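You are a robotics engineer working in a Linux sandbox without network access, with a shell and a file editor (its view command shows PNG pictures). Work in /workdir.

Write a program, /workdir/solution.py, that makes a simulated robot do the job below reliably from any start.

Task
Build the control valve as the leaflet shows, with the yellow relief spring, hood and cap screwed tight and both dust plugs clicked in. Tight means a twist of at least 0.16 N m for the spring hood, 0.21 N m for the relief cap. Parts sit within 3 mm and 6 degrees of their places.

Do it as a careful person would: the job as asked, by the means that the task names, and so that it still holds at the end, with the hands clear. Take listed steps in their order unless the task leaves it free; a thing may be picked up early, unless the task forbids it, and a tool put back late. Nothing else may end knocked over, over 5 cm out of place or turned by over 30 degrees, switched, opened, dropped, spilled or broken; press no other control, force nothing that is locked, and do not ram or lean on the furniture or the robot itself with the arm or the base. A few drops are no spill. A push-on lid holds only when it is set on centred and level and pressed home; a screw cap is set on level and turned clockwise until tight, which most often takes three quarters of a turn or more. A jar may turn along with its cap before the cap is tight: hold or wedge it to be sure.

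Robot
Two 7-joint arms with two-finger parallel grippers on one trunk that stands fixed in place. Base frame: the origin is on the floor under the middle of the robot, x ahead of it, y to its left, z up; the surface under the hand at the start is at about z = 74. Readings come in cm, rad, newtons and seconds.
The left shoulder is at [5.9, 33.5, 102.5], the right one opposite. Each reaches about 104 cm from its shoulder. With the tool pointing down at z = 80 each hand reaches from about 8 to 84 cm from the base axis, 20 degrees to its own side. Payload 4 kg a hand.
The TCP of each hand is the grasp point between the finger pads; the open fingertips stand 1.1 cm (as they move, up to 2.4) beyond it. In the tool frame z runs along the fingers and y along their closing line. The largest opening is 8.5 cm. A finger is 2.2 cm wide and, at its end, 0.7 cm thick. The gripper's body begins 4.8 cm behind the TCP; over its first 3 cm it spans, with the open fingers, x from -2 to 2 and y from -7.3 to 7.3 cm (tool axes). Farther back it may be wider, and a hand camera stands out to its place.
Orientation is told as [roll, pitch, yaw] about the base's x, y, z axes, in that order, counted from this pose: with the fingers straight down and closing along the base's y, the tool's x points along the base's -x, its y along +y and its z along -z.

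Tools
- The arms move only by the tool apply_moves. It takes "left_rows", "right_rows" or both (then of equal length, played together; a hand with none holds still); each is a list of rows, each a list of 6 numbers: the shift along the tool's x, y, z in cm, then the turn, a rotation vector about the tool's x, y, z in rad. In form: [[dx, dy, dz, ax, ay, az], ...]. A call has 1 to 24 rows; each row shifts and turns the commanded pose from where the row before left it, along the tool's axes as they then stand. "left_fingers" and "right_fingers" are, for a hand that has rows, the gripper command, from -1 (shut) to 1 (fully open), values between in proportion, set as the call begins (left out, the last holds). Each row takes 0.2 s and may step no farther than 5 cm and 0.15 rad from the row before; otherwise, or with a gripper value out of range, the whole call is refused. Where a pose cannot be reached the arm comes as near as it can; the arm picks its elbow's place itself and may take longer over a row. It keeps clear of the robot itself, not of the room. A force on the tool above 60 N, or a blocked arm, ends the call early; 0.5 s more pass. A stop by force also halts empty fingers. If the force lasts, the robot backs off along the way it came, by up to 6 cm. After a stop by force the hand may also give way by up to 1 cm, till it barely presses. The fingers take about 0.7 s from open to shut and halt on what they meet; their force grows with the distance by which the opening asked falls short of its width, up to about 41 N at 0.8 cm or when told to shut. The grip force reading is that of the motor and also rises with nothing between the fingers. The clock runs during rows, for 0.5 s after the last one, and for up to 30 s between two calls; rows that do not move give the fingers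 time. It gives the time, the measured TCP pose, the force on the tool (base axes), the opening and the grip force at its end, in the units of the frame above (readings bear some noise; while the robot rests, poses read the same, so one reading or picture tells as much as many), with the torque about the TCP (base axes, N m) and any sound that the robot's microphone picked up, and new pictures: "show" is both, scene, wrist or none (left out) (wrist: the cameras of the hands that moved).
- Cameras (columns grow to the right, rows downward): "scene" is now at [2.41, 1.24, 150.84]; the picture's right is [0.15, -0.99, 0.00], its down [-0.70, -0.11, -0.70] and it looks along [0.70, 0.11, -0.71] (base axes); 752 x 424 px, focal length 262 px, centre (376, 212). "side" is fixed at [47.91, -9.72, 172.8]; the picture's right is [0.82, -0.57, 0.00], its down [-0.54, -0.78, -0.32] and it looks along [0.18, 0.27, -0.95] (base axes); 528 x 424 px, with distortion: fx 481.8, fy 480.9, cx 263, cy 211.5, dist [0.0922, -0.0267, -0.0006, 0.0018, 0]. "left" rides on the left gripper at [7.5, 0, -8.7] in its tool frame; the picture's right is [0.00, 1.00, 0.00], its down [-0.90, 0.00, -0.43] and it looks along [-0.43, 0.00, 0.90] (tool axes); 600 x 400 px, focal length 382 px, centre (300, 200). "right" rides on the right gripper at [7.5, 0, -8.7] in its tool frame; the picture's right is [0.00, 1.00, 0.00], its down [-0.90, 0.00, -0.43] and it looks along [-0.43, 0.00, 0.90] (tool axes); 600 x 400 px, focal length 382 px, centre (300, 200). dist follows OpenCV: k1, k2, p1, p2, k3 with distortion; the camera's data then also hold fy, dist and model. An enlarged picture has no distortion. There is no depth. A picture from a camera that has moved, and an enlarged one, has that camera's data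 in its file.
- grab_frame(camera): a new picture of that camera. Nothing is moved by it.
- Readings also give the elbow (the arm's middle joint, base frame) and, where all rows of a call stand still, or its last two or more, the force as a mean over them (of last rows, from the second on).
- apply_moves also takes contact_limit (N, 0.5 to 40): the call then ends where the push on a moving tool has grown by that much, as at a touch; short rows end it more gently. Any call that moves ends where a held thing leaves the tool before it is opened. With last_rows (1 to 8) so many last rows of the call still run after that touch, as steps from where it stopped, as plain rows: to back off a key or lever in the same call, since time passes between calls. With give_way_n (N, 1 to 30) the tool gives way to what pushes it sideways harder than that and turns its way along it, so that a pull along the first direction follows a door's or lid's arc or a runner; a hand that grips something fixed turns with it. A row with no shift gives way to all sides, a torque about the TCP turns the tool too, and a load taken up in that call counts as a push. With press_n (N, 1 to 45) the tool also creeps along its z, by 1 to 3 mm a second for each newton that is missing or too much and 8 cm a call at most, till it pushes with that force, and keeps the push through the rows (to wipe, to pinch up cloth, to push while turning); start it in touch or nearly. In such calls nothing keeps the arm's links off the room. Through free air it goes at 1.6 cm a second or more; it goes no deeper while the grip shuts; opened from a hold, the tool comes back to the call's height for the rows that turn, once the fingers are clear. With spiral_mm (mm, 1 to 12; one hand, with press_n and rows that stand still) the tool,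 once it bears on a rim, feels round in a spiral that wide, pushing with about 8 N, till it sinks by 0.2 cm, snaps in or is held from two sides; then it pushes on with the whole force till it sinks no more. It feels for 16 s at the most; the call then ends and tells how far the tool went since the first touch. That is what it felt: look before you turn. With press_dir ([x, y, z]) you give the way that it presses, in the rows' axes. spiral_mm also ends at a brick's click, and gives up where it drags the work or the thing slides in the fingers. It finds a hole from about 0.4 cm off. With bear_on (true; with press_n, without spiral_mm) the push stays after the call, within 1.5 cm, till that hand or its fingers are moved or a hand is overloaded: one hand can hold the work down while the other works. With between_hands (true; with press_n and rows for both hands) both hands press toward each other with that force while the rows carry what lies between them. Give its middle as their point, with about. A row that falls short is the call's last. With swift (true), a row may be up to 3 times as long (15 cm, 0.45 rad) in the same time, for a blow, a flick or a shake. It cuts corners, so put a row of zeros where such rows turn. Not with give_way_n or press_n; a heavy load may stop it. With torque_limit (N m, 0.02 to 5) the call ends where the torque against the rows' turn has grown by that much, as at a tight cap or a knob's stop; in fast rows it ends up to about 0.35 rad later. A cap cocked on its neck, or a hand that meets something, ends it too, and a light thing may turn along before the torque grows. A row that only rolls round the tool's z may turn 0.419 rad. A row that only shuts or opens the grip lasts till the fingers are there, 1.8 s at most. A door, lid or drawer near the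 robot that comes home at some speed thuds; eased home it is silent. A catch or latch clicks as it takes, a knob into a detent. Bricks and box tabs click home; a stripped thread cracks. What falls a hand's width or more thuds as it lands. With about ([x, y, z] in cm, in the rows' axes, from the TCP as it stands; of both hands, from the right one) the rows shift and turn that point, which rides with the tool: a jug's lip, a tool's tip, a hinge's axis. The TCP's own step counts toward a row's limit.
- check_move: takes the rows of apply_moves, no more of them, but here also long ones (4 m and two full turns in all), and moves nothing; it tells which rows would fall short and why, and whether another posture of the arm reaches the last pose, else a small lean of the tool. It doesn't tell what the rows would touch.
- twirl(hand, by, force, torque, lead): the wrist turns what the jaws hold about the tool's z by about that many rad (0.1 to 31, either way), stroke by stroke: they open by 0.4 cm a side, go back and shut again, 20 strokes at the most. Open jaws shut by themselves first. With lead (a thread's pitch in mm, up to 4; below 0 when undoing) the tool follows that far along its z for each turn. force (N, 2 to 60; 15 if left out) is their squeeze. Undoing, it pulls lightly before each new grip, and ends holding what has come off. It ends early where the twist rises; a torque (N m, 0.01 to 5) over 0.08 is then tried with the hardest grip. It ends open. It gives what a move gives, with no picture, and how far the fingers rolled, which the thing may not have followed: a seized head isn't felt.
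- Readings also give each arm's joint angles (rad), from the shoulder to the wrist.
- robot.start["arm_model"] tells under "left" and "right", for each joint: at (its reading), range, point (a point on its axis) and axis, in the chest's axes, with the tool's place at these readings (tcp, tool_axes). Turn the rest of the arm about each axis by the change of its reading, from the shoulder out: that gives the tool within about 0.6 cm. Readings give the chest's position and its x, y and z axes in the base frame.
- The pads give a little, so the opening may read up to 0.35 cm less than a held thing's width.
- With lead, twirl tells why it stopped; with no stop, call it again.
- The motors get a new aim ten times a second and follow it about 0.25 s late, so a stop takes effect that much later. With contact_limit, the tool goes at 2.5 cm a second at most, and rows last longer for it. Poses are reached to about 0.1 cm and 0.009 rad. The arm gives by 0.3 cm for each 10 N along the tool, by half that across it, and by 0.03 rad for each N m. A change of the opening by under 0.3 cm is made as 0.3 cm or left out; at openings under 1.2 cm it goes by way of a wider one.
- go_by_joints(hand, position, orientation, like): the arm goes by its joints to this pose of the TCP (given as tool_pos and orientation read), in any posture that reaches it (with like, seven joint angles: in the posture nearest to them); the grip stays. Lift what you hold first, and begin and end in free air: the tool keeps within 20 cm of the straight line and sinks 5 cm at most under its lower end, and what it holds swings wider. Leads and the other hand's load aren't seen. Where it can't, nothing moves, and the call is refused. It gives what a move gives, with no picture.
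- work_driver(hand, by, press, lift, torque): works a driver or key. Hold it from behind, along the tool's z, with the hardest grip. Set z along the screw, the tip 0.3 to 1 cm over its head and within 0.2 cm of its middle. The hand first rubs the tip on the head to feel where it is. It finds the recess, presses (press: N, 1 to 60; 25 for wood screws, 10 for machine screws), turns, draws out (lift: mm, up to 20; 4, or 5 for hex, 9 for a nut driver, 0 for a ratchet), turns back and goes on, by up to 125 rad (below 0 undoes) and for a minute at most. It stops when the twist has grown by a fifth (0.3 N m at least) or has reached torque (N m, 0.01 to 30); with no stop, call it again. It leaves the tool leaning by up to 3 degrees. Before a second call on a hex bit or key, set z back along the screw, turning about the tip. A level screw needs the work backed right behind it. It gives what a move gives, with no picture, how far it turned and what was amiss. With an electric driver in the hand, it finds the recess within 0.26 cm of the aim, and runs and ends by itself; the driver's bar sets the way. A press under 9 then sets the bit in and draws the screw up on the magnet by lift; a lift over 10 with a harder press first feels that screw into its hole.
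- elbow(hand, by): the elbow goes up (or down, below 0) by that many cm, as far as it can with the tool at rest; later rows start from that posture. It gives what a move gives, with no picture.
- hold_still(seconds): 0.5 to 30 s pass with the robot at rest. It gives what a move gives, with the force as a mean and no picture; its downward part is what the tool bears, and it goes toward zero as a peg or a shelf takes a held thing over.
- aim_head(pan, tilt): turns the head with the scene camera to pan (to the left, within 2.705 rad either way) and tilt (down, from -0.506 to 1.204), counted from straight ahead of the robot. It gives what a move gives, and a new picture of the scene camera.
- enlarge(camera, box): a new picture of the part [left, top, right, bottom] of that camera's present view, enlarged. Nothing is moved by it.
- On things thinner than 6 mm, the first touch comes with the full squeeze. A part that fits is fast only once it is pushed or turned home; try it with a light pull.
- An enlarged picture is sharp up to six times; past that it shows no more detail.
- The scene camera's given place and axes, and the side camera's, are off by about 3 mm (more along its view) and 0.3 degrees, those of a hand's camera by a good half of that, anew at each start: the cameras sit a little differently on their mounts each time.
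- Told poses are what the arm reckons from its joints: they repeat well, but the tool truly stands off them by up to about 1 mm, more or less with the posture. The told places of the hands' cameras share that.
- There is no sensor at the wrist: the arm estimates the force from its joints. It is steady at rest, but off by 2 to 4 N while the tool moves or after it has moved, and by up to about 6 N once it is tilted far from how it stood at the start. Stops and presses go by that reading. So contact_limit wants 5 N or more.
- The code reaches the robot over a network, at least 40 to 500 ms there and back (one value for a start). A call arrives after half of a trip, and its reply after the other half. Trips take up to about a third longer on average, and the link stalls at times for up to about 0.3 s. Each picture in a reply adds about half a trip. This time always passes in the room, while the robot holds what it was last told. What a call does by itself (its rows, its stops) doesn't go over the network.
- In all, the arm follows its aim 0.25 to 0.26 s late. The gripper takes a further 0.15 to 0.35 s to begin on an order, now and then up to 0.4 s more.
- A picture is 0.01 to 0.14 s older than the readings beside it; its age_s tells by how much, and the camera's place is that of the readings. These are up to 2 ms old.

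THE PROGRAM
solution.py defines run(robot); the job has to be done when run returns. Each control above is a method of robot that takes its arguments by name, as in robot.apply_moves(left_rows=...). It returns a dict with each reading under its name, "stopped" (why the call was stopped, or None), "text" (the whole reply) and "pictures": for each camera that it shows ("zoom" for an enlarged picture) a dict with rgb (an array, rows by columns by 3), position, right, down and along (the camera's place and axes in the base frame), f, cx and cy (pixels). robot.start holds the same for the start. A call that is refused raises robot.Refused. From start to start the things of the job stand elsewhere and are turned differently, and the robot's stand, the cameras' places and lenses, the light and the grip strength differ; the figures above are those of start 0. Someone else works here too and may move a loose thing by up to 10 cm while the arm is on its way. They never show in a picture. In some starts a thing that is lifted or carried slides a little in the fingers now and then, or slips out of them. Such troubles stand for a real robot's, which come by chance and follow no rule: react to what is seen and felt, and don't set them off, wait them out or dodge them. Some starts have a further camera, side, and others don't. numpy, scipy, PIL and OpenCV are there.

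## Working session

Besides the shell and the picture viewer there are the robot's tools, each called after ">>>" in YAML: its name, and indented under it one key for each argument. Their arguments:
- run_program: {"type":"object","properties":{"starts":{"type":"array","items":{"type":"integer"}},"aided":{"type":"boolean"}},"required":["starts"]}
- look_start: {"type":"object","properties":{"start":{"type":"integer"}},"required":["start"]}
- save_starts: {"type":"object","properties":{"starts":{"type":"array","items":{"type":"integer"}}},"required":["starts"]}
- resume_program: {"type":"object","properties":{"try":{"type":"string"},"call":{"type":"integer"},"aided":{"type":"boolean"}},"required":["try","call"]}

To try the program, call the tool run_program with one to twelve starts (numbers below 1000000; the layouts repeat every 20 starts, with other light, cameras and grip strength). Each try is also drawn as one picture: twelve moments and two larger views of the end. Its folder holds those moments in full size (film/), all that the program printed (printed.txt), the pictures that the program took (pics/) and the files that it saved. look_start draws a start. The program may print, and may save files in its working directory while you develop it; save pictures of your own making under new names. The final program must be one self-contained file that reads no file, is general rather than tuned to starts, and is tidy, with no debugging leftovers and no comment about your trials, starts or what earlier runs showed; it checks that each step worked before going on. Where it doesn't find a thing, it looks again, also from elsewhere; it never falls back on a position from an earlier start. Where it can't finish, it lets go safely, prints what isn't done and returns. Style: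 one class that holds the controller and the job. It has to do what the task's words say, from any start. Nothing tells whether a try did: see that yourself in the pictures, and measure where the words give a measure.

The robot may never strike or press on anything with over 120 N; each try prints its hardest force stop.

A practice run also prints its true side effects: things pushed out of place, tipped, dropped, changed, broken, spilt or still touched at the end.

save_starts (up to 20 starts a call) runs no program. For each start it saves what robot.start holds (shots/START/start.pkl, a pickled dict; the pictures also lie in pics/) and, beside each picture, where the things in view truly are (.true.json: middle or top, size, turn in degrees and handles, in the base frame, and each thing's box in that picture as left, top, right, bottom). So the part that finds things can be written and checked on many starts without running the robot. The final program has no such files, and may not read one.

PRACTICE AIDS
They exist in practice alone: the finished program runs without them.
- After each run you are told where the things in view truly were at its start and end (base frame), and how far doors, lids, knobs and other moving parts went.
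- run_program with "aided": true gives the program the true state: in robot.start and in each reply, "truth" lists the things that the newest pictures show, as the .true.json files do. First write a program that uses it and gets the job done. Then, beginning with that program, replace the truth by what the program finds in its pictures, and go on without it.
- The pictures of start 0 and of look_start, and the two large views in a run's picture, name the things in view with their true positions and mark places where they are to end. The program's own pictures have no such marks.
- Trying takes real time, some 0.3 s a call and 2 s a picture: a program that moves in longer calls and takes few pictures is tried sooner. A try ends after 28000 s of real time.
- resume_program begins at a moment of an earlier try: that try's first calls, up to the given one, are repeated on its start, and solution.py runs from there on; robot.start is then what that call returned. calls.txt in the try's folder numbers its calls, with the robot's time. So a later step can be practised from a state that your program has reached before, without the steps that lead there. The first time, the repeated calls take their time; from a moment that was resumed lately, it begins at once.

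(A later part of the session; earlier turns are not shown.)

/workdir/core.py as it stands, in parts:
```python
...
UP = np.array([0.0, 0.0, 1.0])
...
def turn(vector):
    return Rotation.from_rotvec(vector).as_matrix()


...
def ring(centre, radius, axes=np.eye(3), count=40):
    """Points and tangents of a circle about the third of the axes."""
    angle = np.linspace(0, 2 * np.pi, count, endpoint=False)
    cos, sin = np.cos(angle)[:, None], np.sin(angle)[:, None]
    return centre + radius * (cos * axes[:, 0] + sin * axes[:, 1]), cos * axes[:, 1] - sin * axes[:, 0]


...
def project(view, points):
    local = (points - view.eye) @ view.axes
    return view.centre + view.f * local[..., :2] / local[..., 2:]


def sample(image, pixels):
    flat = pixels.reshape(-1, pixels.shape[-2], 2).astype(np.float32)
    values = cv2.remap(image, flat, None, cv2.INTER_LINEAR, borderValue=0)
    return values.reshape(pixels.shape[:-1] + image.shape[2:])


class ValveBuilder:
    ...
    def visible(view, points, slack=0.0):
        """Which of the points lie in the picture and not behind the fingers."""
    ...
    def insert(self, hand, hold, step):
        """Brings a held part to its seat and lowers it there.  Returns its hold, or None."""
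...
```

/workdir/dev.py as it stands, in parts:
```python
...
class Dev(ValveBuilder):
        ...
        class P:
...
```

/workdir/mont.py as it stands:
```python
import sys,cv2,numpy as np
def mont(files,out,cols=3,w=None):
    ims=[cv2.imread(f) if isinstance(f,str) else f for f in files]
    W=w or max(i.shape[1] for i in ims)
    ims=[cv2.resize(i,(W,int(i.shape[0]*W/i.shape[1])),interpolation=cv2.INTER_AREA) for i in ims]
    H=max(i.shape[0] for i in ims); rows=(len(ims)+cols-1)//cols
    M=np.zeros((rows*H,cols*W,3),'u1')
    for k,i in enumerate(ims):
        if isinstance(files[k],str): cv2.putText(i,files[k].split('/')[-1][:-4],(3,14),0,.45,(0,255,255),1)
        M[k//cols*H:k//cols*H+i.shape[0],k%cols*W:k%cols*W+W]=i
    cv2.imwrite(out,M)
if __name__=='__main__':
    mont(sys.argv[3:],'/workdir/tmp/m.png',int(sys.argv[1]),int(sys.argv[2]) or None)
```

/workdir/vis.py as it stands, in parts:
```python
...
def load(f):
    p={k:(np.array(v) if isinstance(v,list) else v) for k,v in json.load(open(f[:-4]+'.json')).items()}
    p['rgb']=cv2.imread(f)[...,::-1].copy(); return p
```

>>> run_program:
  starts: [10,11,12,13,14,15,16,17,18,19]
  aided: true

```text
start 10: the program ran to its end; ended at 72 s after 38 calls; force stops 0; side effects: none; picture: runs/015_start10/film.png
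truly, at the start (base frame, cm): valve spool middle [67.5, 34.8, 80.0], turned -119.0 degrees; spring collar middle [61.4, 38.2, 76.8], turned -119.0 degrees; centring spring middle [70.1, 39.6, 77.6], turned -119.0 degrees; spring collar middle [64.0, 43.0, 76.8], turned -119.0 degrees; relief poppet middle [85.5, -12.1, 76.1], turned 69.0 degrees; yellow relief spring middle [70.1, -19.2, 77.9], turned -88.0 degrees; copper washer middle [62.7, -8.5, 77.3], turned -88.0 degrees; spring hood middle [72.2, 44.9, 79.3], turned -119.0 degrees; relief cap middle [62.9, -14.0, 78.2], turned -88.0 degrees; red dust plug middle [66.7, 47.9, 77.3], turned -119.0 degrees; blue dust plug middle [63.1, -19.5, 77.3], turned -88.0 degrees; relief parts board middle [66.1, -13.9, 75.9], turned -88.0 degrees; green relief spring middle [69.9, -13.7, 77.9], turned -88.0 degrees
truly, at the end (base frame, cm): valve spool middle [67.5, 34.8, 80.0], turned -119.0 degrees; spring collar middle [61.4, 38.2, 76.8], turned -119.0 degrees; centring spring middle [70.1, 39.6, 77.6], turned -119.0 degrees; spring collar middle [64.0, 43.0, 76.8], turned -119.0 degrees; relief poppet middle [85.5, -12.1, 76.1], turned 69.0 degrees; yellow relief spring middle [70.1, -19.2, 77.9], turned -88.0 degrees; copper washer middle [62.7, -8.5, 77.3], turned -88.0 degrees; spring hood middle [72.2, 44.9, 79.3], turned -119.0 degrees; relief cap middle [62.9, -14.0, 78.2], turned -88.0 degrees; red dust plug middle [66.7, 47.9, 77.3], turned -119.0 degrees; blue dust plug middle [63.1, -19.5, 77.3], turned -88.0 degrees; spool parts board middle [66.8, 41.4, 75.8], turned -119.0 degrees; relief parts board middle [66.1, -13.9, 75.9], turned -88.0 degrees; green relief spring middle [69.9, -13.7, 77.9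], turned -88.0 degrees

start 11: the program ran to its end; ended at 56 s after 38 calls; force stops 0; side effects: none; picture: runs/015_start11/film.png
truly, at the start (base frame, cm): valve spool middle [70.5, 23.8, 80.0], turned -101.0 degrees; spring collar middle [63.6, 25.1, 76.8], turned -101.0 degrees; centring spring middle [71.5, 29.3, 77.6], turned -101.0 degrees; spring collar middle [64.6, 30.5, 76.8], turned -101.0 degrees; relief poppet middle [60.0, -4.9, 76.1], turned -156.0 degrees; yellow relief spring middle [77.8, -26.3, 77.9], turned -92.0 degrees; copper washer middle [71.1, -15.1, 77.3], turned -92.0 degrees; spring hood middle [71.7, 34.9, 79.3], turned -101.0 degrees; relief cap middle [71.0, -20.5, 78.2], turned -92.0 degrees; red dust plug middle [65.7, 36.0, 77.3], turned -101.0 degrees; blue dust plug middle [70.8, -26.0, 77.3], turned -92.0 degrees; spool parts board middle [67.8, 30.0, 75.8], turned -101.0 degrees; leaflet middle [88.6, 12.2, 87.3], turned -91.0 degrees
truly, at the end (base frame, cm): valve spool middle [70.5, 23.8, 80.0], turned -101.0 degrees; spring collar middle [63.6, 25.1, 76.8], turned -101.0 degrees; centring spring middle [71.5, 29.3, 77.6], turned -101.0 degrees; spring collar middle [64.6, 30.5, 76.8], turned -101.0 degrees; relief poppet middle [60.0, -4.9, 76.1], turned -156.0 degrees; yellow relief spring middle [77.8, -26.3, 77.9], turned -92.0 degrees; copper washer middle [71.1, -15.1, 77.3], turned -92.0 degrees; spring hood middle [71.7, 34.9, 79.3], turned -101.0 degrees; relief cap middle [71.0, -20.5, 78.2], turned -92.0 degrees; red dust plug middle [65.7, 36.0, 77.3], turned -101.0 degrees; blue dust plug middle [70.8, -26.0, 77.3], turned -92.0 degrees; spool parts board middle [67.8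, 30.0, 75.8], turned -101.0 degrees; relief parts board middle [74.2, -20.6, 75.9], turned -92.0 degrees; green relief spring middle [78.0, -20.8, 77.9], turned -92.0 degrees

start 12: the program ran to its end; ended at 61 s after 38 calls; force stops 0; side effects: none; picture: runs/015_start12/film.png
truly, at the start (base frame, cm): valve spool middle [71.3, 28.0, 80.0], turned -84.0 degrees; spring collar middle [64.3, 27.3, 76.8], turned -84.0 degrees; centring spring middle [70.8, 33.4, 77.6], turned -84.0 degrees; spring collar middle [63.8, 32.8, 76.8], turned -84.0 degrees; relief poppet middle [78.4, -9.0, 76.1], turned 7.0 degrees; yellow relief spring middle [74.2, -31.2, 77.9], turned -130.0 degrees; copper washer middle [75.9, -18.3, 77.3], turned -130.0 degrees; spring hood middle [69.4, 38.9, 79.3], turned -84.0 degrees; relief cap middle [72.4, -22.5, 78.2], turned -130.0 degrees; red dust plug middle [63.3, 38.3, 77.3], turned -84.0 degrees; blue dust plug middle [68.8, -26.7, 77.3], turned -130.0 degrees; spool parts board middle [67.0, 33.1, 75.8], turned -84.0 degrees
truly, at the end (base frame, cm): valve spool middle [71.3, 28.0, 80.0], turned -84.0 degrees; spring collar middle [64.3, 27.3, 76.8], turned -84.0 degrees; centring spring middle [70.8, 33.4, 77.6], turned -84.0 degrees; spring collar middle [63.8, 32.8, 76.8], turned -84.0 degrees; relief poppet middle [78.4, -9.0, 76.1], turned 7.0 degrees; yellow relief spring middle [74.2, -31.2, 77.9], turned -130.0 degrees; copper washer middle [75.9, -18.3, 77.3], turned -130.0 degrees; spring hood middle [69.4, 38.9, 79.3], turned -84.0 degrees; relief cap middle [72.4, -22.5, 78.2], turned -130.0 degrees; red dust plug middle [63.3, 38.3, 77.3], turned -84.0 degrees; blue dust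 plug middle [68.8, -26.7, 77.3], turned -130.0 degrees; spool parts board middle [67.0, 33.1, 75.8], turned -84.0 degrees; green relief spring middle [77.7, -27.0, 77.9], turned -130.0 degrees; relief parts board middle [74.8, -24.5, 75.9], turned -130.0 degrees

start 13: the program ran to its end; ended at 61 s after 38 calls; force stops 0; side effects: none; picture: runs/015_start13/film.png
truly, at the start (base frame, cm): valve spool middle [79.3, 28.7, 80.0], turned -55.0 degrees; spring collar middle [73.6, 24.7, 76.8], turned -55.0 degrees; centring spring middle [76.1, 33.2, 77.6], turned -55.0 degrees; spring collar middle [70.4, 29.2, 76.8], turned -55.0 degrees; relief poppet middle [60.2, -8.0, 76.1], turned -7.0 degrees; yellow relief spring middle [65.9, -28.7, 77.9], turned -102.0 degrees; copper washer middle [61.3, -16.5, 77.3], turned -102.0 degrees; spring hood middle [72.2, 37.3, 79.3], turned -55.0 degrees; relief cap middle [60.2, -21.9, 78.2], turned -102.0 degrees; red dust plug middle [67.2, 33.7, 77.3], turned -55.0 degrees; blue dust plug middle [59.0, -27.3, 77.3], turned -102.0 degrees; green relief spring middle [67.0, -23.4, 77.9], turned -102.0 degrees; relief parts board middle [63.3, -22.6, 75.9], turned -102.0 degrees
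truly, at the end (base frame, cm): valve spool middle [79.3, 28.7, 80.0], turned -55.0 degrees; spring collar middle [73.6, 24.7, 76.8], turned -55.0 degrees; centring spring middle [76.1, 33.2, 77.6], turned -55.0 degrees; spring collar middle [70.4, 29.2, 76.8], turned -55.0 degrees; relief poppet middle [60.2, -8.0, 76.1], turned -7.0 degrees; yellow relief spring middle [65.9, -28.7, 77.9], turned -102.0 degrees; copper washer middle [61.3, -16.5, 77.3], turned -102.0 degrees; spring hood middle [72.2, 37.3, 79.3], turned -55.0 degrees; relief cap middle [60.2, -21.9, 78.2], turned -102.0 degrees; red dust plug middle [67.2, 33.7, 77.3], turned -55.0 degrees; blue dust plug middle [59.0, -27.3, 77.3], turned -102.0 degrees; green relief spring middle [67.0, -23.4, 77.9], turned -102.0 degrees; relief parts board middle [63.3, -22.6, 75.9], turned -102.0 degrees; spool parts board middle [73.0, 31.0, 75.8], turned -55.0 degrees

start 14: the program ran to its end; ended at 57 s after 38 calls; force stops 0; side effects: none; picture: runs/015_start14/film.png
truly, at the start (base frame, cm): valve spool middle [65.1, 35.3, 80.0], turned -64.0 degrees; spring collar middle [58.8, 32.2, 76.8], turned -64.0 degrees; centring spring middle [62.6, 40.2, 77.6], turned -64.0 degrees; spring collar middle [56.4, 37.1, 76.8], turned -64.0 degrees; relief poppet middle [64.1, 21.5, 76.1], turned -2.0 degrees; yellow relief spring middle [77.4, -18.3, 77.9], turned -66.0 degrees; copper washer middle [66.6, -11.0, 77.3], turned -66.0 degrees; spring hood middle [59.5, 44.9, 79.3], turned -64.0 degrees; relief cap middle [68.8, -16.1, 78.2], turned -66.0 degrees; red dust plug middle [53.9, 42.1, 77.3], turned -64.0 degrees; blue dust plug middle [71.0, -21.1, 77.3], turned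 -66.0 degrees; spool parts board middle [59.2, 38.5, 75.8], turned -64.0 degrees
truly, at the end (base frame, cm): valve spool middle [65.1, 35.3, 80.0], turned -64.0 degrees; spring collar middle [58.8, 32.2, 76.8], turned -64.0 degrees; centring spring middle [62.6, 40.2, 77.6], turned -64.0 degrees; spring collar middle [56.4, 37.1, 76.8], turned -64.0 degrees; relief poppet middle [64.1, 21.5, 76.1], turned -2.0 degrees; yellow relief spring middle [77.4, -18.3, 77.9], turned -66.0 degrees; copper washer middle [66.6, -11.0, 77.3], turned -66.0 degrees; spring hood middle [59.5, 44.9, 79.3], turned -64.0 degrees; relief cap middle [68.8, -16.1, 78.2], turned -66.0 degrees; red dust plug middle [53.9, 42.1, 77.3], turned -64.0 degrees; blue dust plug middle [71.0, -21.1, 77.3], turned -66.0 degrees; spool parts board middle [59.2, 38.5, 75.8], turned -64.0 degrees; relief parts board middle [71.7, -14.8, 75.9], turned -66.0 degrees; green relief spring middle [75.2, -13.3, 77.9], turned -66.0 degrees

start 15: the program ran to its end; ended at 58 s after 38 calls; force stops 0; side effects: none; picture: runs/015_start15/film.png
truly, at the start (base frame, cm): valve spool middle [72.1, 33.8, 80.0], turned -107.0 degrees; spring collar middle [65.4, 35.9, 76.8], turned -107.0 degrees; centring spring middle [73.7, 39.1, 77.6], turned -107.0 degrees; spring collar middle [67.0, 41.2, 76.8], turned -107.0 degrees; relief poppet middle [73.2, -22.3, 76.1], turned -42.0 degrees; yellow relief spring middle [68.3, -13.5, 77.9], turned -106.0 degrees; copper washer middle [64.6, -1.0, 77.3], turned -106.0 degrees; spring hood middle [74.6, 44.7, 79.3], turned -107.0 degrees; relief cap middle [63.1, -6.3, 78.2], turned -106.0 degrees; red dust plug middle [68.7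, 46.5, 77.3], turned -107.0 degrees; blue dust plug middle [61.6, -11.6, 77.3], turned -106.0 degrees; relief parts board middle [66.2, -7.2, 75.9], turned -106.0 degrees; green relief spring middle [69.8, -8.2, 77.9], turned -106.0 degrees; spool parts board middle [70.1, 40.2, 75.8], turned -107.0 degrees
truly, at the end (base frame, cm): valve spool middle [72.1, 33.8, 80.0], turned -107.0 degrees; spring collar middle [65.4, 35.9, 76.8], turned -107.0 degrees; centring spring middle [73.7, 39.1, 77.6], turned -107.0 degrees; spring collar middle [67.0, 41.2, 76.8], turned -107.0 degrees; relief poppet middle [73.2, -22.3, 76.1], turned -42.0 degrees; yellow relief spring middle [68.3, -13.5, 77.9], turned -106.0 degrees; copper washer middle [64.6, -1.0, 77.3], turned -106.0 degrees; spring hood middle [74.6, 44.7, 79.3], turned -107.0 degrees; relief cap middle [63.1, -6.3, 78.2], turned -106.0 degrees; red dust plug middle [68.7, 46.5, 77.3], turned -107.0 degrees; blue dust plug middle [61.6, -11.6, 77.3], turned -106.0 degrees; spool parts board middle [70.1, 40.2, 75.8], turned -107.0 degrees; green relief spring middle [69.8, -8.2, 77.9], turned -106.0 degrees; relief parts board middle [66.2, -7.2, 75.9], turned -106.0 degrees

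start 16: the program ran to its end; ended at 53 s after 38 calls; force stops 0; side effects: none; picture: runs/015_start16/film.png
truly, at the start (base frame, cm): valve spool middle [68.8, 26.7, 80.0], turned -85.0 degrees; spring collar middle [61.8, 26.0, 76.8], turned -85.0 degrees; centring spring middle [68.3, 32.2, 77.6], turned -85.0 degrees; spring collar middle [61.3, 31.5, 76.8], turned -85.0 degrees; relief poppet middle [66.6, 15.1, 77.1], turned 177.0 degrees; yellow relief spring middle [77.6, -28.3, 77.9], turned -110.0 degrees; copper washer middle [74.7, -15.5, 77.3], turned -110.0 degrees; spring hood middle [66.9, 37.7, 79.3], turned -85.0 degrees; relief cap middle [72.9, -20.7, 78.2], turned -110.0 degrees; red dust plug middle [60.8, 37.1, 77.3], turned -85.0 degrees; blue dust plug middle [71.0, -25.9, 77.3], turned -110.0 degrees; spool parts board middle [64.5, 31.8, 75.8], turned -85.0 degrees; relief parts board middle [75.9, -21.8, 75.9], turned -110.0 degrees; green relief spring middle [79.4, -23.1, 77.9], turned -110.0 degrees
truly, at the end (base frame, cm): valve spool middle [68.8, 26.7, 80.0], turned -85.0 degrees; spring collar middle [61.8, 26.0, 76.8], turned -85.0 degrees; centring spring middle [68.3, 32.2, 77.6], turned -85.0 degrees; spring collar middle [61.3, 31.5, 76.8], turned -85.0 degrees; relief poppet middle [66.6, 15.1, 77.1], turned 177.0 degrees; yellow relief spring middle [77.6, -28.3, 77.9], turned -110.0 degrees; copper washer middle [74.7, -15.5, 77.3], turned -110.0 degrees; spring hood middle [66.9, 37.7, 79.3], turned -85.0 degrees; relief cap middle [72.9, -20.7, 78.2], turned -110.0 degrees; red dust plug middle [60.8, 37.1, 77.3], turned -85.0 degrees; blue dust plug middle [71.0, -25.9, 77.3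], turned -110.0 degrees; spool parts board middle [64.5, 31.8, 75.8], turned -85.0 degrees; relief parts board middle [75.9, -21.8, 75.9], turned -110.0 degrees; green relief spring middle [79.4, -23.1, 77.9], turned -110.0 degrees

start 17: the program ran to its end; ended at 55 s after 38 calls; force stops 0; side effects: none; picture: runs/015_start17/film.png
truly, at the start (base frame, cm): valve spool middle [76.1, 37.8, 80.0], turned -78.0 degrees; spring collar middle [69.2, 36.3, 76.8], turned -78.0 degrees; centring spring middle [75.0, 43.2, 77.6], turned -78.0 degrees; spring collar middle [68.1, 41.7, 76.8], turned -78.0 degrees; relief poppet middle [79.9, 9.0, 76.1], turned 149.0 degrees; yellow relief spring middle [71.9, -20.5, 77.9], turned -99.0 degrees; copper washer middle [66.7, -8.6, 77.3], turned -99.0 degrees; spring hood middle [73.0, 48.5, 79.3], turned -78.0 degrees; relief cap middle [65.8, -14.0, 78.2], turned -99.0 degrees; red dust plug middle [67.0, 47.2, 77.3], turned -78.0 degrees; blue dust plug middle [65.0, -19.4, 77.3], turned -99.0 degrees; relief parts board middle [69.0, -14.5, 75.9], turned -99.0 degrees; green relief spring middle [72.8, -15.1, 77.9], turned -99.0 degrees
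truly, at the end (base frame, cm): valve spool middle [76.1, 37.8, 80.0], turned -78.0 degrees; spring collar middle [69.2, 36.3, 76.8], turned -78.0 degrees; centring spring middle [75.0, 43.2, 77.6], turned -78.0 degrees; spring collar middle [68.1, 41.7, 76.8], turned -78.0 degrees; relief poppet middle [79.9, 9.0, 76.1], turned 149.0 degrees; yellow relief spring middle [71.9, -20.5, 77.9], turned -99.0 degrees; copper washer middle [66.7, -8.6, 77.3], turned -99.0 degrees; spring hood middle [73.0, 48.5, 79.3], turned -78.0 degrees; relief cap middle [65.8, -14.0, 78.2], turned -99.0 degrees; red dust plug middle [67.0, 47.2, 77.3], turned -78.0 degrees; blue dust plug middle [65.0, -19.4, 77.3], turned -99.0 degrees; spool parts board middle [71.2, 42.4, 75.8], turned -78.0 degrees; relief parts board middle [69.0, -14.5, 75.9], turned -99.0 degrees; green relief spring middle [72.8, -15.1, 77.9], turned -99.0 degrees

start 18: the program ran to its end; ended at 57 s after 38 calls; force stops 0; side effects: none; picture: runs/015_start18/film.png
truly, at the start (base frame, cm): valve spool middle [66.0, 29.2, 80.0], turned -85.0 degrees; spring collar middle [59.0, 28.6, 76.8], turned -85.0 degrees; centring spring middle [65.5, 34.7, 77.6], turned -85.0 degrees; spring collar middle [58.5, 34.1, 76.8], turned -85.0 degrees; relief poppet middle [84.1, -14.3, 76.1], turned 95.0 degrees; yellow relief spring middle [68.2, -23.7, 77.9], turned -92.0 degrees; copper washer middle [61.5, -12.5, 77.3], turned -92.0 degrees; spring hood middle [64.2, 40.2, 79.3], turned -85.0 degrees; relief cap middle [61.3, -18.0, 78.2], turned -92.0 degrees; red dust plug middle [58.1, 39.7, 77.3], turned -85.0 degrees; blue dust plug middle [61.2, -23.5, 77.3], turned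 -92.0 degrees; relief parts board middle [64.5, -18.1, 75.9], turned -92.0 degrees; green relief spring middle [68.3, -18.2, 77.9], turned -92.0 degrees; spool parts board middle [61.7, 34.4, 75.8], turned -85.0 degrees
truly, at the end (base frame, cm): valve spool middle [66.0, 29.2, 80.0], turned -85.0 degrees; spring collar middle [59.0, 28.6, 76.8], turned -85.0 degrees; centring spring middle [65.5, 34.7, 77.6], turned -85.0 degrees; spring collar middle [58.5, 34.1, 76.8], turned -85.0 degrees; relief poppet middle [84.1, -14.3, 76.1], turned 95.0 degrees; yellow relief spring middle [68.2, -23.7, 77.9], turned -92.0 degrees; copper washer middle [61.5, -12.5, 77.3], turned -92.0 degrees; spring hood middle [64.2, 40.2, 79.3], turned -85.0 degrees; relief cap middle [61.3, -18.0, 78.2], turned -92.0 degrees; red dust plug middle [58.1, 39.7, 77.3], turned -85.0 degrees; blue dust plug middle [61.2, -23.5, 77.3], turned -92.0 degrees; spool parts board middle [61.7, 34.4, 75.8], turned -85.0 degrees; relief parts board middle [64.5, -18.1, 75.9], turned -92.0 degrees; green relief spring middle [68.3, -18.2, 77.9], turned -92.0 degrees

start 19: the program ran to its end; ended at 58 s after 38 calls; force stops 0; side effects: none; picture: runs/015_start19/film.png
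truly, at the start (base frame, cm): valve spool middle [68.2, 33.5, 80.0], turned -73.0 degrees; spring collar middle [61.5, 31.4, 76.8], turned -73.0 degrees; centring spring middle [66.6, 38.7, 77.6], turned -73.0 degrees; spring collar middle [59.9, 36.7, 76.8], turned -73.0 degrees; relief poppet middle [79.7, 8.9, 76.1], turned 31.0 degrees; yellow relief spring middle [64.6, -23.7, 77.9], turned -99.0 degrees; copper washer middle [59.3, -11.8, 77.3], turned -99.0 degrees; spring hood middle [64.2, 43.9, 79.3], turned -73.0 degrees; relief cap middle [58.5, -17.2, 78.2], turned -99.0 degrees; red dust plug middle [58.2, 42.1, 77.3], turned -73.0 degrees; blue dust plug middle [57.7, -22.7, 77.3], turned -99.0 degrees; spool parts board middle [62.9, 37.6, 75.8], turned -73.0 degrees; green relief spring middle [65.4, -18.3, 77.9], turned -99.0 degrees; relief parts board middle [61.6, -17.7, 75.9], turned -99.0 degrees
truly, at the end (base frame, cm): valve spool middle [68.2, 33.5, 80.0], turned -73.0 degrees; spring collar middle [61.5, 31.4, 76.8], turned -73.0 degrees; centring spring middle [66.6, 38.7, 77.6], turned -73.0 degrees; spring collar middle [59.9, 36.7, 76.8], turned -73.0 degrees; relief poppet middle [79.7, 8.9, 76.1], turned 31.0 degrees; yellow relief spring middle [64.6, -23.7, 77.9], turned -99.0 degrees; copper washer middle [59.3, -11.8, 77.3], turned -99.0 degrees; spring hood middle [64.2, 43.9, 79.3], turned -73.0 degrees; relief cap middle [58.5, -17.2, 78.2], turned -99.0 degrees; red dust plug middle [58.2, 42.1, 77.3], turned -73.0 degrees; blue dust plug middle [57.7, -22.7, 77.3], turned -99.0 degrees; spool parts board middle [62.9, 37.6, 75.8], turned -73.0 degrees; green relief spring middle [65.4, -18.3, 77.9], turned -99.0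 degrees; relief parts board middle [61.6, -17.7, 75.9], turned -99.0 degrees
```

```bash
cd /workdir
for f in runs/01[45]_start*/log.txt; do grep -h "] body" $f; done; python3 - <<'E'
import pickle,cv2
from mont import mont
d=pickle.load(open('runs/015_start16/survey.pkl','rb'))
mont([v['image'][...,::-1].copy() for v in d['views'][2:]],'tmp/m.png',3,500)
E
```

```text
[28.3] body 0.97 0.97 [70.92, 9.97, 81.42] [1.0, -0.0, 0.0]
[27.9] body 0.98 0.98 [71.04, 4.88, 81.52] [1.0, 0.0, 0.0]
[28.3] body 0.98 0.98 [70.98, 0.07, 81.32] [1.0, -0.0, 0.0]
[28.2] body 0.97 0.97 [76.02, -0.05, 81.46] [1.0, 0.0, 0.0]
[28.2] body 0.97 0.97 [70.98, 4.99, 81.48] [1.0, -0.0, 0.0]
[28.1] body 0.97 0.97 [71.0, 5.06, 81.46] [1.0, -0.0, 0.0]
[25.5] body 0.97 0.97 [70.96, 4.91, 81.44] [1.0, 0.0, 0.0]
[26.8] body 0.97 0.97 [70.91, 4.99, 81.42] [1.0, -0.0, 0.0]
[28.2] body 0.96 0.96 [70.96, 4.96, 81.42] [1.0, 0.0, 0.0]
[27.4] body 0.97 0.97 [70.9, 5.06, 81.41] [1.0, -0.0, 0.0]
[31.5] body 0.98 0.98 [70.89, 14.99, 81.41] [1.0, -0.0, 0.0]
[27.2] body 0.99 0.99 [70.87, 4.98, 81.31] [1.0, 0.0, 0.0]
[29.5] body 0.99 0.99 [71.1, 4.87, 81.56] [1.0, -0.0, 0.0]
[28.8] body 0.96 0.96 [70.9, 5.09, 81.34] [1.0, -0.0, 0.0]
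[27.6] body 0.96 0.97 [70.92, 14.94, 81.39] [1.0, 0.0, 0.0]
[27.4] body 0.98 0.98 [70.97, 14.97, 81.43] [1.0, 0.0, 0.0]
[27.0] body 0.99 0.99 [71.0, 5.05, 81.42] [1.0, 0.0, 0.0]
[26.5] body 0.98 0.98 [71.0, 14.95, 81.38] [1.0, 0.0, 0.0]
[27.7] body 0.98 0.97 [71.05, 10.05, 81.55] [1.0, -0.0, 0.0]
[28.0] body 0.98 0.98 [71.03, 9.98, 81.46] [1.0, 0.0, 0.0]
```

View /workdir/tmp/m.png

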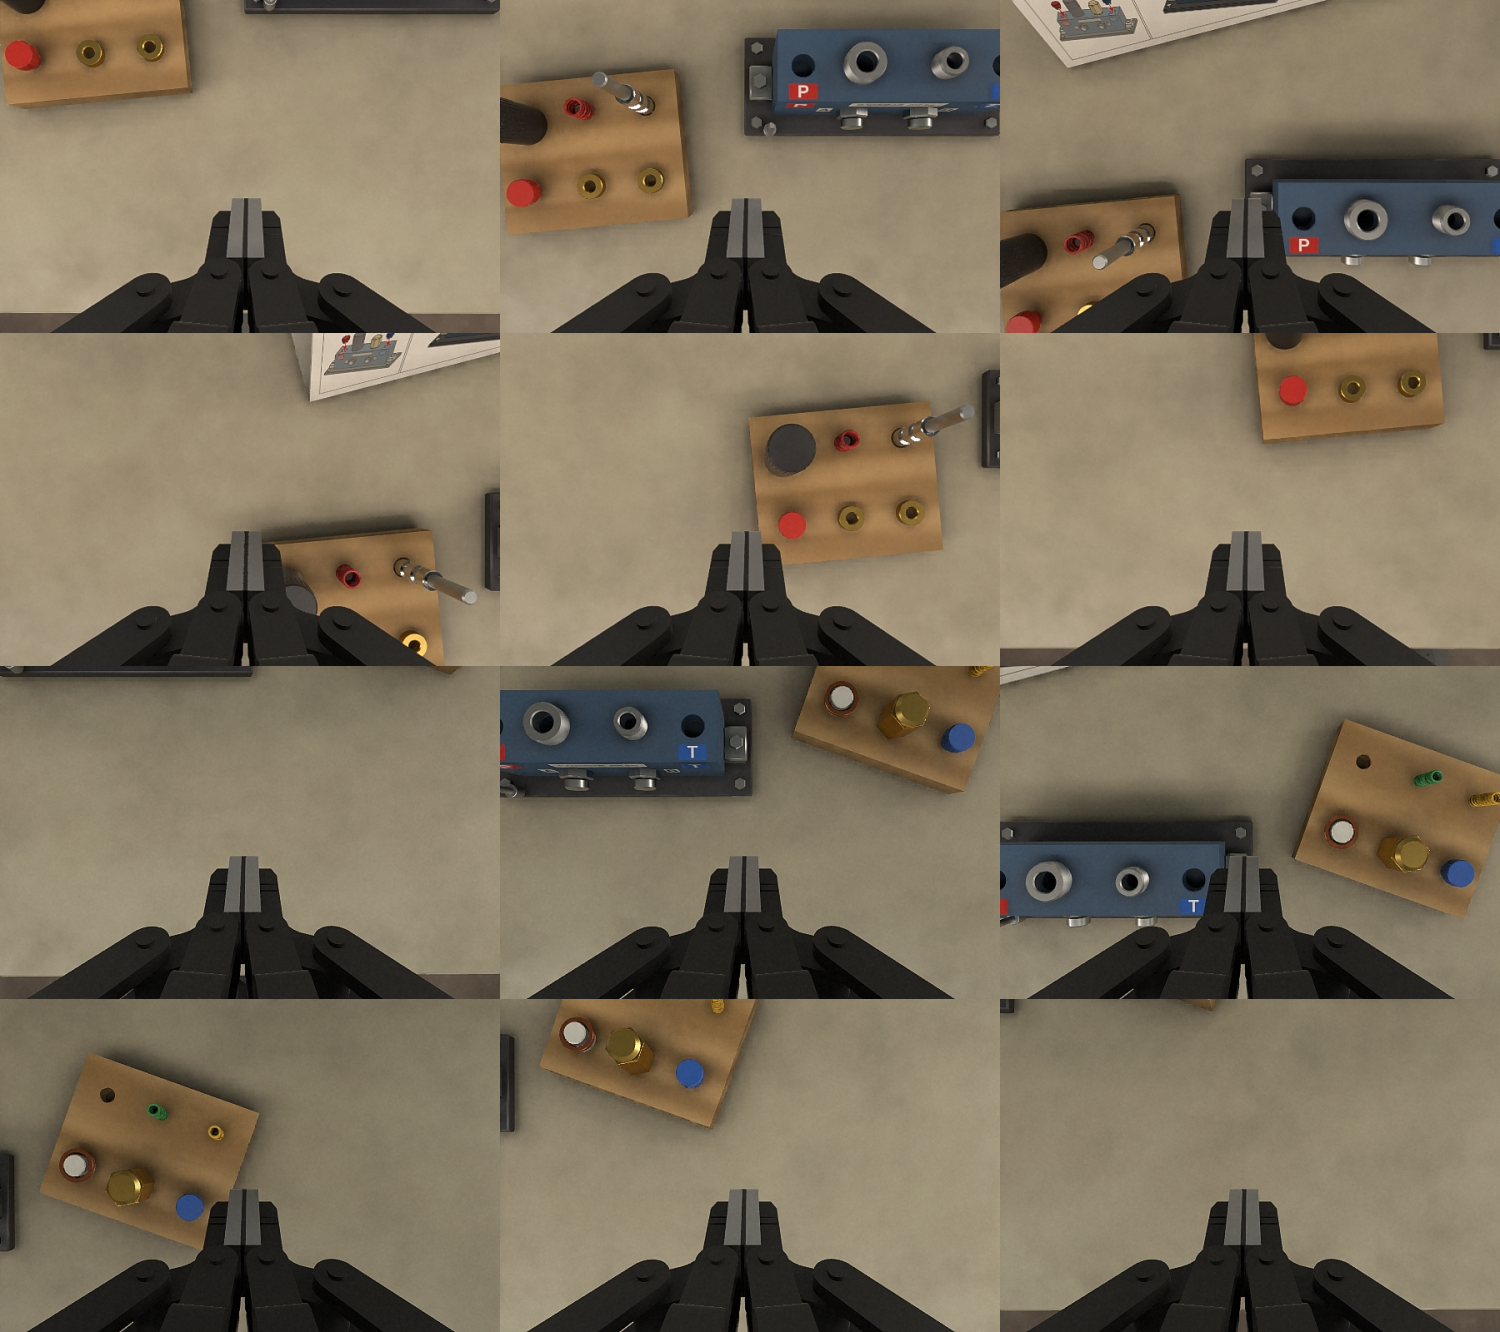

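```bash
cd /workdir && cat > tmp/col.py <<'E'
import sys,glob,pickle; sys.path.insert(0,'.')
from core import *
TRUE={'spool':'valve spool','collar':'spring collar','centring spring':'centring spring','hood':'spring hood','poppet':'relief poppet','relief spring':'yellow relief spring','washer':'copper washer','cap':'relief cap','red plug':'red dust plug','blue plug':'blue dust plug'}
for f in sorted(glob.glob('runs/01[45]_start*/survey.pkl'),key=lambda f:int(f.split('start')[1].split('/')[0])):
    d=pickle.load(open(f,'rb')); out=[]
    for k in(2,8):
        v=Record(**d['views'][k]); P=np.array([[1.1,y,z] for y in(-.4,.4) for z in np.linspace(-.5,1.8,10)])
        pad=np.median(sample(v.image.astype('f4'),project(v,v.tool+P@v.tool_axes.T)),axis=0); tab=np.median(v.image[:220].reshape(-1,3),axis=0)
        out+=[pad.round(),tab,(tab/pad).round(2)]
    print(f[5:16],*out)
E
python3 tmp/col.py
```

```text
014_start0/ [97. 94. 92.] [133. 122. 104.] [1.38 1.3  1.13] [100.  99.  98.] [128. 120. 103.] [1.28 1.21 1.06]
014_start1/ [84. 84. 79.] [115. 108.  89.] [1.36 1.29 1.13] [111. 108. 100.] [146. 134. 109.] [1.31 1.24 1.09]
014_start2/ [84. 89. 89.] [117. 116. 102.] [1.39 1.31 1.15] [97. 97. 94.] [133. 125. 105.] [1.37 1.29 1.12]
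014_start3/ [75. 81. 80.] [98. 95. 84.] [1.31 1.18 1.05] [87. 87. 85.] [113. 107.  91.] [1.3  1.23 1.08]
014_start4/ [83. 84. 82.] [115. 109.  94.] [1.38 1.29 1.14] [85. 90. 94.] [103. 100.  92.] [1.21 1.11 0.97]
014_start5/ [81. 84. 85.] [108. 105.  93.] [1.33 1.25 1.1 ] [102. 110. 110.] [133. 133. 119.] [1.3  1.21 1.08]
014_start6/ [102. 105. 100.] [127. 121. 102.] [1.25 1.16 1.02] [82. 76. 70.] [110.  97.  78.] [1.35 1.28 1.12]
014_start7/ [84. 86. 82.] [105.  98.  80.] [1.26 1.14 0.98] [84. 84. 81.] [109. 103.  86.] [1.3  1.23 1.07]
014_start8/ [78. 79. 80.] [101.  96.  85.] [1.3  1.21 1.07] [79. 75. 73.] [109.  97.  83.] [1.39 1.29 1.13]
014_start9/ [108. 115. 116.] [149. 149. 132.] [1.39 1.29 1.14] [99. 95. 91.] [138. 125. 105.] [1.39 1.31 1.15]
015_start10 [98. 98. 91.] [137. 127. 105.] [1.4  1.29 1.15] [95. 98. 94.] [117. 112.  95.] [1.23 1.14 1.01]
015_start11 [89. 94. 94.] [120. 117. 102.] [1.34 1.24 1.08] [87. 87. 84.] [110. 103.  86.] [1.27 1.19 1.03]
015_start12 [ 99. 101.  97.] [139. 133. 112.] [1.41 1.31 1.15] [103. 108. 105.] [148. 146. 125.] [1.43 1.35 1.19]
015_start13 [100. 101.  95.] [135. 129. 106.] [1.35 1.28 1.11] [100.  95.  88.] [124. 110.  90.] [1.24 1.15 1.02]
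015_start14 [95. 97. 97.] [120. 111.  96.] [1.26 1.14 0.99] [89. 93. 93.] [119. 117. 103.] [1.33 1.26 1.1 ]
015_start15 [87. 88. 85.] [117. 112.  95.] [1.35 1.28 1.11] [97. 98. 95.] [125. 119. 100.] [1.29 1.21 1.06]
015_start16 [118. 112. 103.] [159. 141. 115.] [1.35 1.26 1.11] [100.  98.  92.] [140. 130. 106.] [1.39 1.33 1.15]
015_start17 [107. 107. 108.] [146. 138. 121.] [1.37 1.29 1.12] [108. 107. 105.] [144. 134. 115.] [1.34 1.25 1.1 ]
015_start18 [ 94. 101. 103.] [118. 116. 104.] [1.25 1.15 1.01] [90. 98. 99.] [111. 113. 100.] [1.24 1.15 1.01]
015_start19 [88. 91. 90.] [110. 106.  92.] [1.26 1.17 1.02] [81. 82. 80.] [102.  97.  82.] [1.26 1.18 1.02]
```

```bash
cd /workdir && python3 -c "import matplotlib; print(matplotlib.__version__)"; cat > tmp/col2.py <<'E'
import sys,glob,pickle; sys.path.insert(0,'.')
from core import *
from collections import defaultdict
SH={'valve spool':(.4,5,11),'spring collar':(1.1,.8,.8),'centring spring':(.7,1,2.3),'spring hood':(1.6,1,5.8),'relief poppet':(.25,.8,4.1),'yellow relief spring':(.45,1,2.9),'green relief spring':(.45,1,2.9),'copper washer':(1.36,.3,.3),'relief cap':(1.2,1,3.5),'red dust plug':(1.,1.2,1.9),'blue dust plug':(1,1.2,1.9)}
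C=defaultdict(list)
for f in sorted(glob.glob('runs/01[45]_start*/survey.pkl')):
    d=pickle.load(open(f,'rb'))
    for k in range(2,14):
        v=Record(**d['views'][k]); im=cv2.GaussianBlur(v.image.astype('f4'),(0,0),1)
        P=np.array([[1.1,y,z] for y in(-.4,.4) for z in np.linspace(-.5,1.8,10)])
        im=im*100/np.median(sample(im,project(v,v.tool+P@v.tool_axes.T)),axis=0)
        def add(n,P):
            ok=ValveBuilder.visible(v,P,.3)
            if ok.any(): C[n].append(sample(im,project(v,P[ok])))
        for n,ts in d['truth'].items():
            for t in ts:
                foot=np.r_[t['centre'][:2],t['foot_top_z'][0]]
                if n in SH:
                    r,a,b=SH[n]; r=.85 if 'collar' in n else r
                    add(n,np.vstack([ring(foot+z*UP,r,count=12)[0] for z in np.linspace(a,b,3)]))
                elif 'board' in n:
                    R=turn(np.radians(t['yaw']+90)*UP); add('wood',np.r_[t['centre'][:2],76.4]+np.array([[x,y,0] for x in np.linspace(-6.5,6.5,14) for y in(-8.1,8.1)])@R.T)
        c=d['body'].centre
        add('body',c+np.array([[x,y,0] for x in(-.5,2) for y in np.linspace(-9,9,9)]))
        add('table',np.array([[x,y,74.] for x in(44,48) for y in np.linspace(-30,50,19)]))
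for n,c in C.items():
    c=np.vstack(c).astype('f4'); hsv=cv2.cvtColor(c[None],cv2.COLOR_RGB2HSV)[0]; h=(hsv[:,0]+60)%360-60
    q=lambda a,k=0:np.round(np.percentile(a,[3,15,50,85,97]),k).tolist()
    print(f'{n:22s}','h',q(h),'s',q(hsv[:,1].astype(float),2),'v',q(hsv[:,2]))
E
python3 tmp/col2.py
```

```text
spring collar          h [39.0, 40.0, 42.0, 43.0, 44.0] s [0.56, 0.58, 0.6, 0.62, 0.63] v [83.0, 88.0, 100.0, 138.0, 176.0]
red dust plug          h [2.0, 2.0, 3.0, 5.0, 8.0] s [0.6, 0.69, 0.74, 0.77, 0.81] v [113.0, 139.0, 160.0, 172.0, 184.0]
wood                   h [28.0, 31.0, 32.0, 34.0, 35.0] s [0.15, 0.43, 0.45, 0.48, 0.5] v [71.0, 117.0, 134.0, 151.0, 166.0]
table                  h [35.0, 37.0, 41.0, 44.0, 46.0] s [0.15, 0.16, 0.17, 0.18, 0.18] v [134.0, 139.0, 146.0, 153.0, 158.0]
spring hood            h [-43.0, -15.0, 23.0, 32.0, 258.0] s [0.02, 0.03, 0.11, 0.3, 0.36] v [30.0, 38.0, 51.0, 62.0, 74.0]
valve spool            h [4.0, 30.0, 33.0, 46.0, 238.0] s [0.01, 0.03, 0.21, 0.39, 0.46] v [59.0, 86.0, 103.0, 132.0, 169.0]
centring spring        h [2.0, 3.0, 4.0, 7.0, 14.0] s [0.53, 0.61, 0.69, 0.75, 0.8] v [47.0, 77.0, 110.0, 134.0, 150.0]
body                   h [149.0, 211.0, 214.0, 215.0, 234.0] s [0.02, 0.04, 0.36, 0.39, 0.41] v [68.0, 84.0, 98.0, 116.0, 158.0]
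relief poppet          h [15.0, 37.0, 46.0, 152.0, 227.0] s [0.01, 0.02, 0.06, 0.14, 0.18] v [65.0, 78.0, 94.0, 119.0, 141.0]
copper washer          h [20.0, 21.0, 22.0, 24.0, 26.0] s [0.5, 0.6, 0.64, 0.68, 0.7] v [66.0, 73.0, 88.0, 116.0, 139.0]
yellow relief spring   h [36.0, 38.0, 40.0, 41.0, 42.0] s [0.57, 0.63, 0.71, 0.79, 0.85] v [66.0, 96.0, 140.0, 172.0, 189.0]
relief cap             h [34.0, 35.0, 41.0, 43.0, 45.0] s [0.47, 0.58, 0.62, 0.77, 0.83] v [72.0, 84.0, 99.0, 133.0, 193.0]
blue dust plug         h [220.0, 220.0, 222.0, 223.0, 228.0] s [0.31, 0.54, 0.61, 0.67, 0.7] v [60.0, 110.0, 136.0, 151.0, 165.0]
green relief spring    h [65.0, 100.0, 125.0, 129.0, 131.0] s [0.32, 0.36, 0.44, 0.52, 0.6] v [37.0, 64.0, 92.0, 111.0, 125.0]Traceback (most recent call last):
  File "<string>", line 1, in <module>
    import matplotlib; print(matplotlib.__version__)
    ^^^^^^^^^^^^^^^^^
ModuleNotFoundError: No module named 'matplotlib'
```

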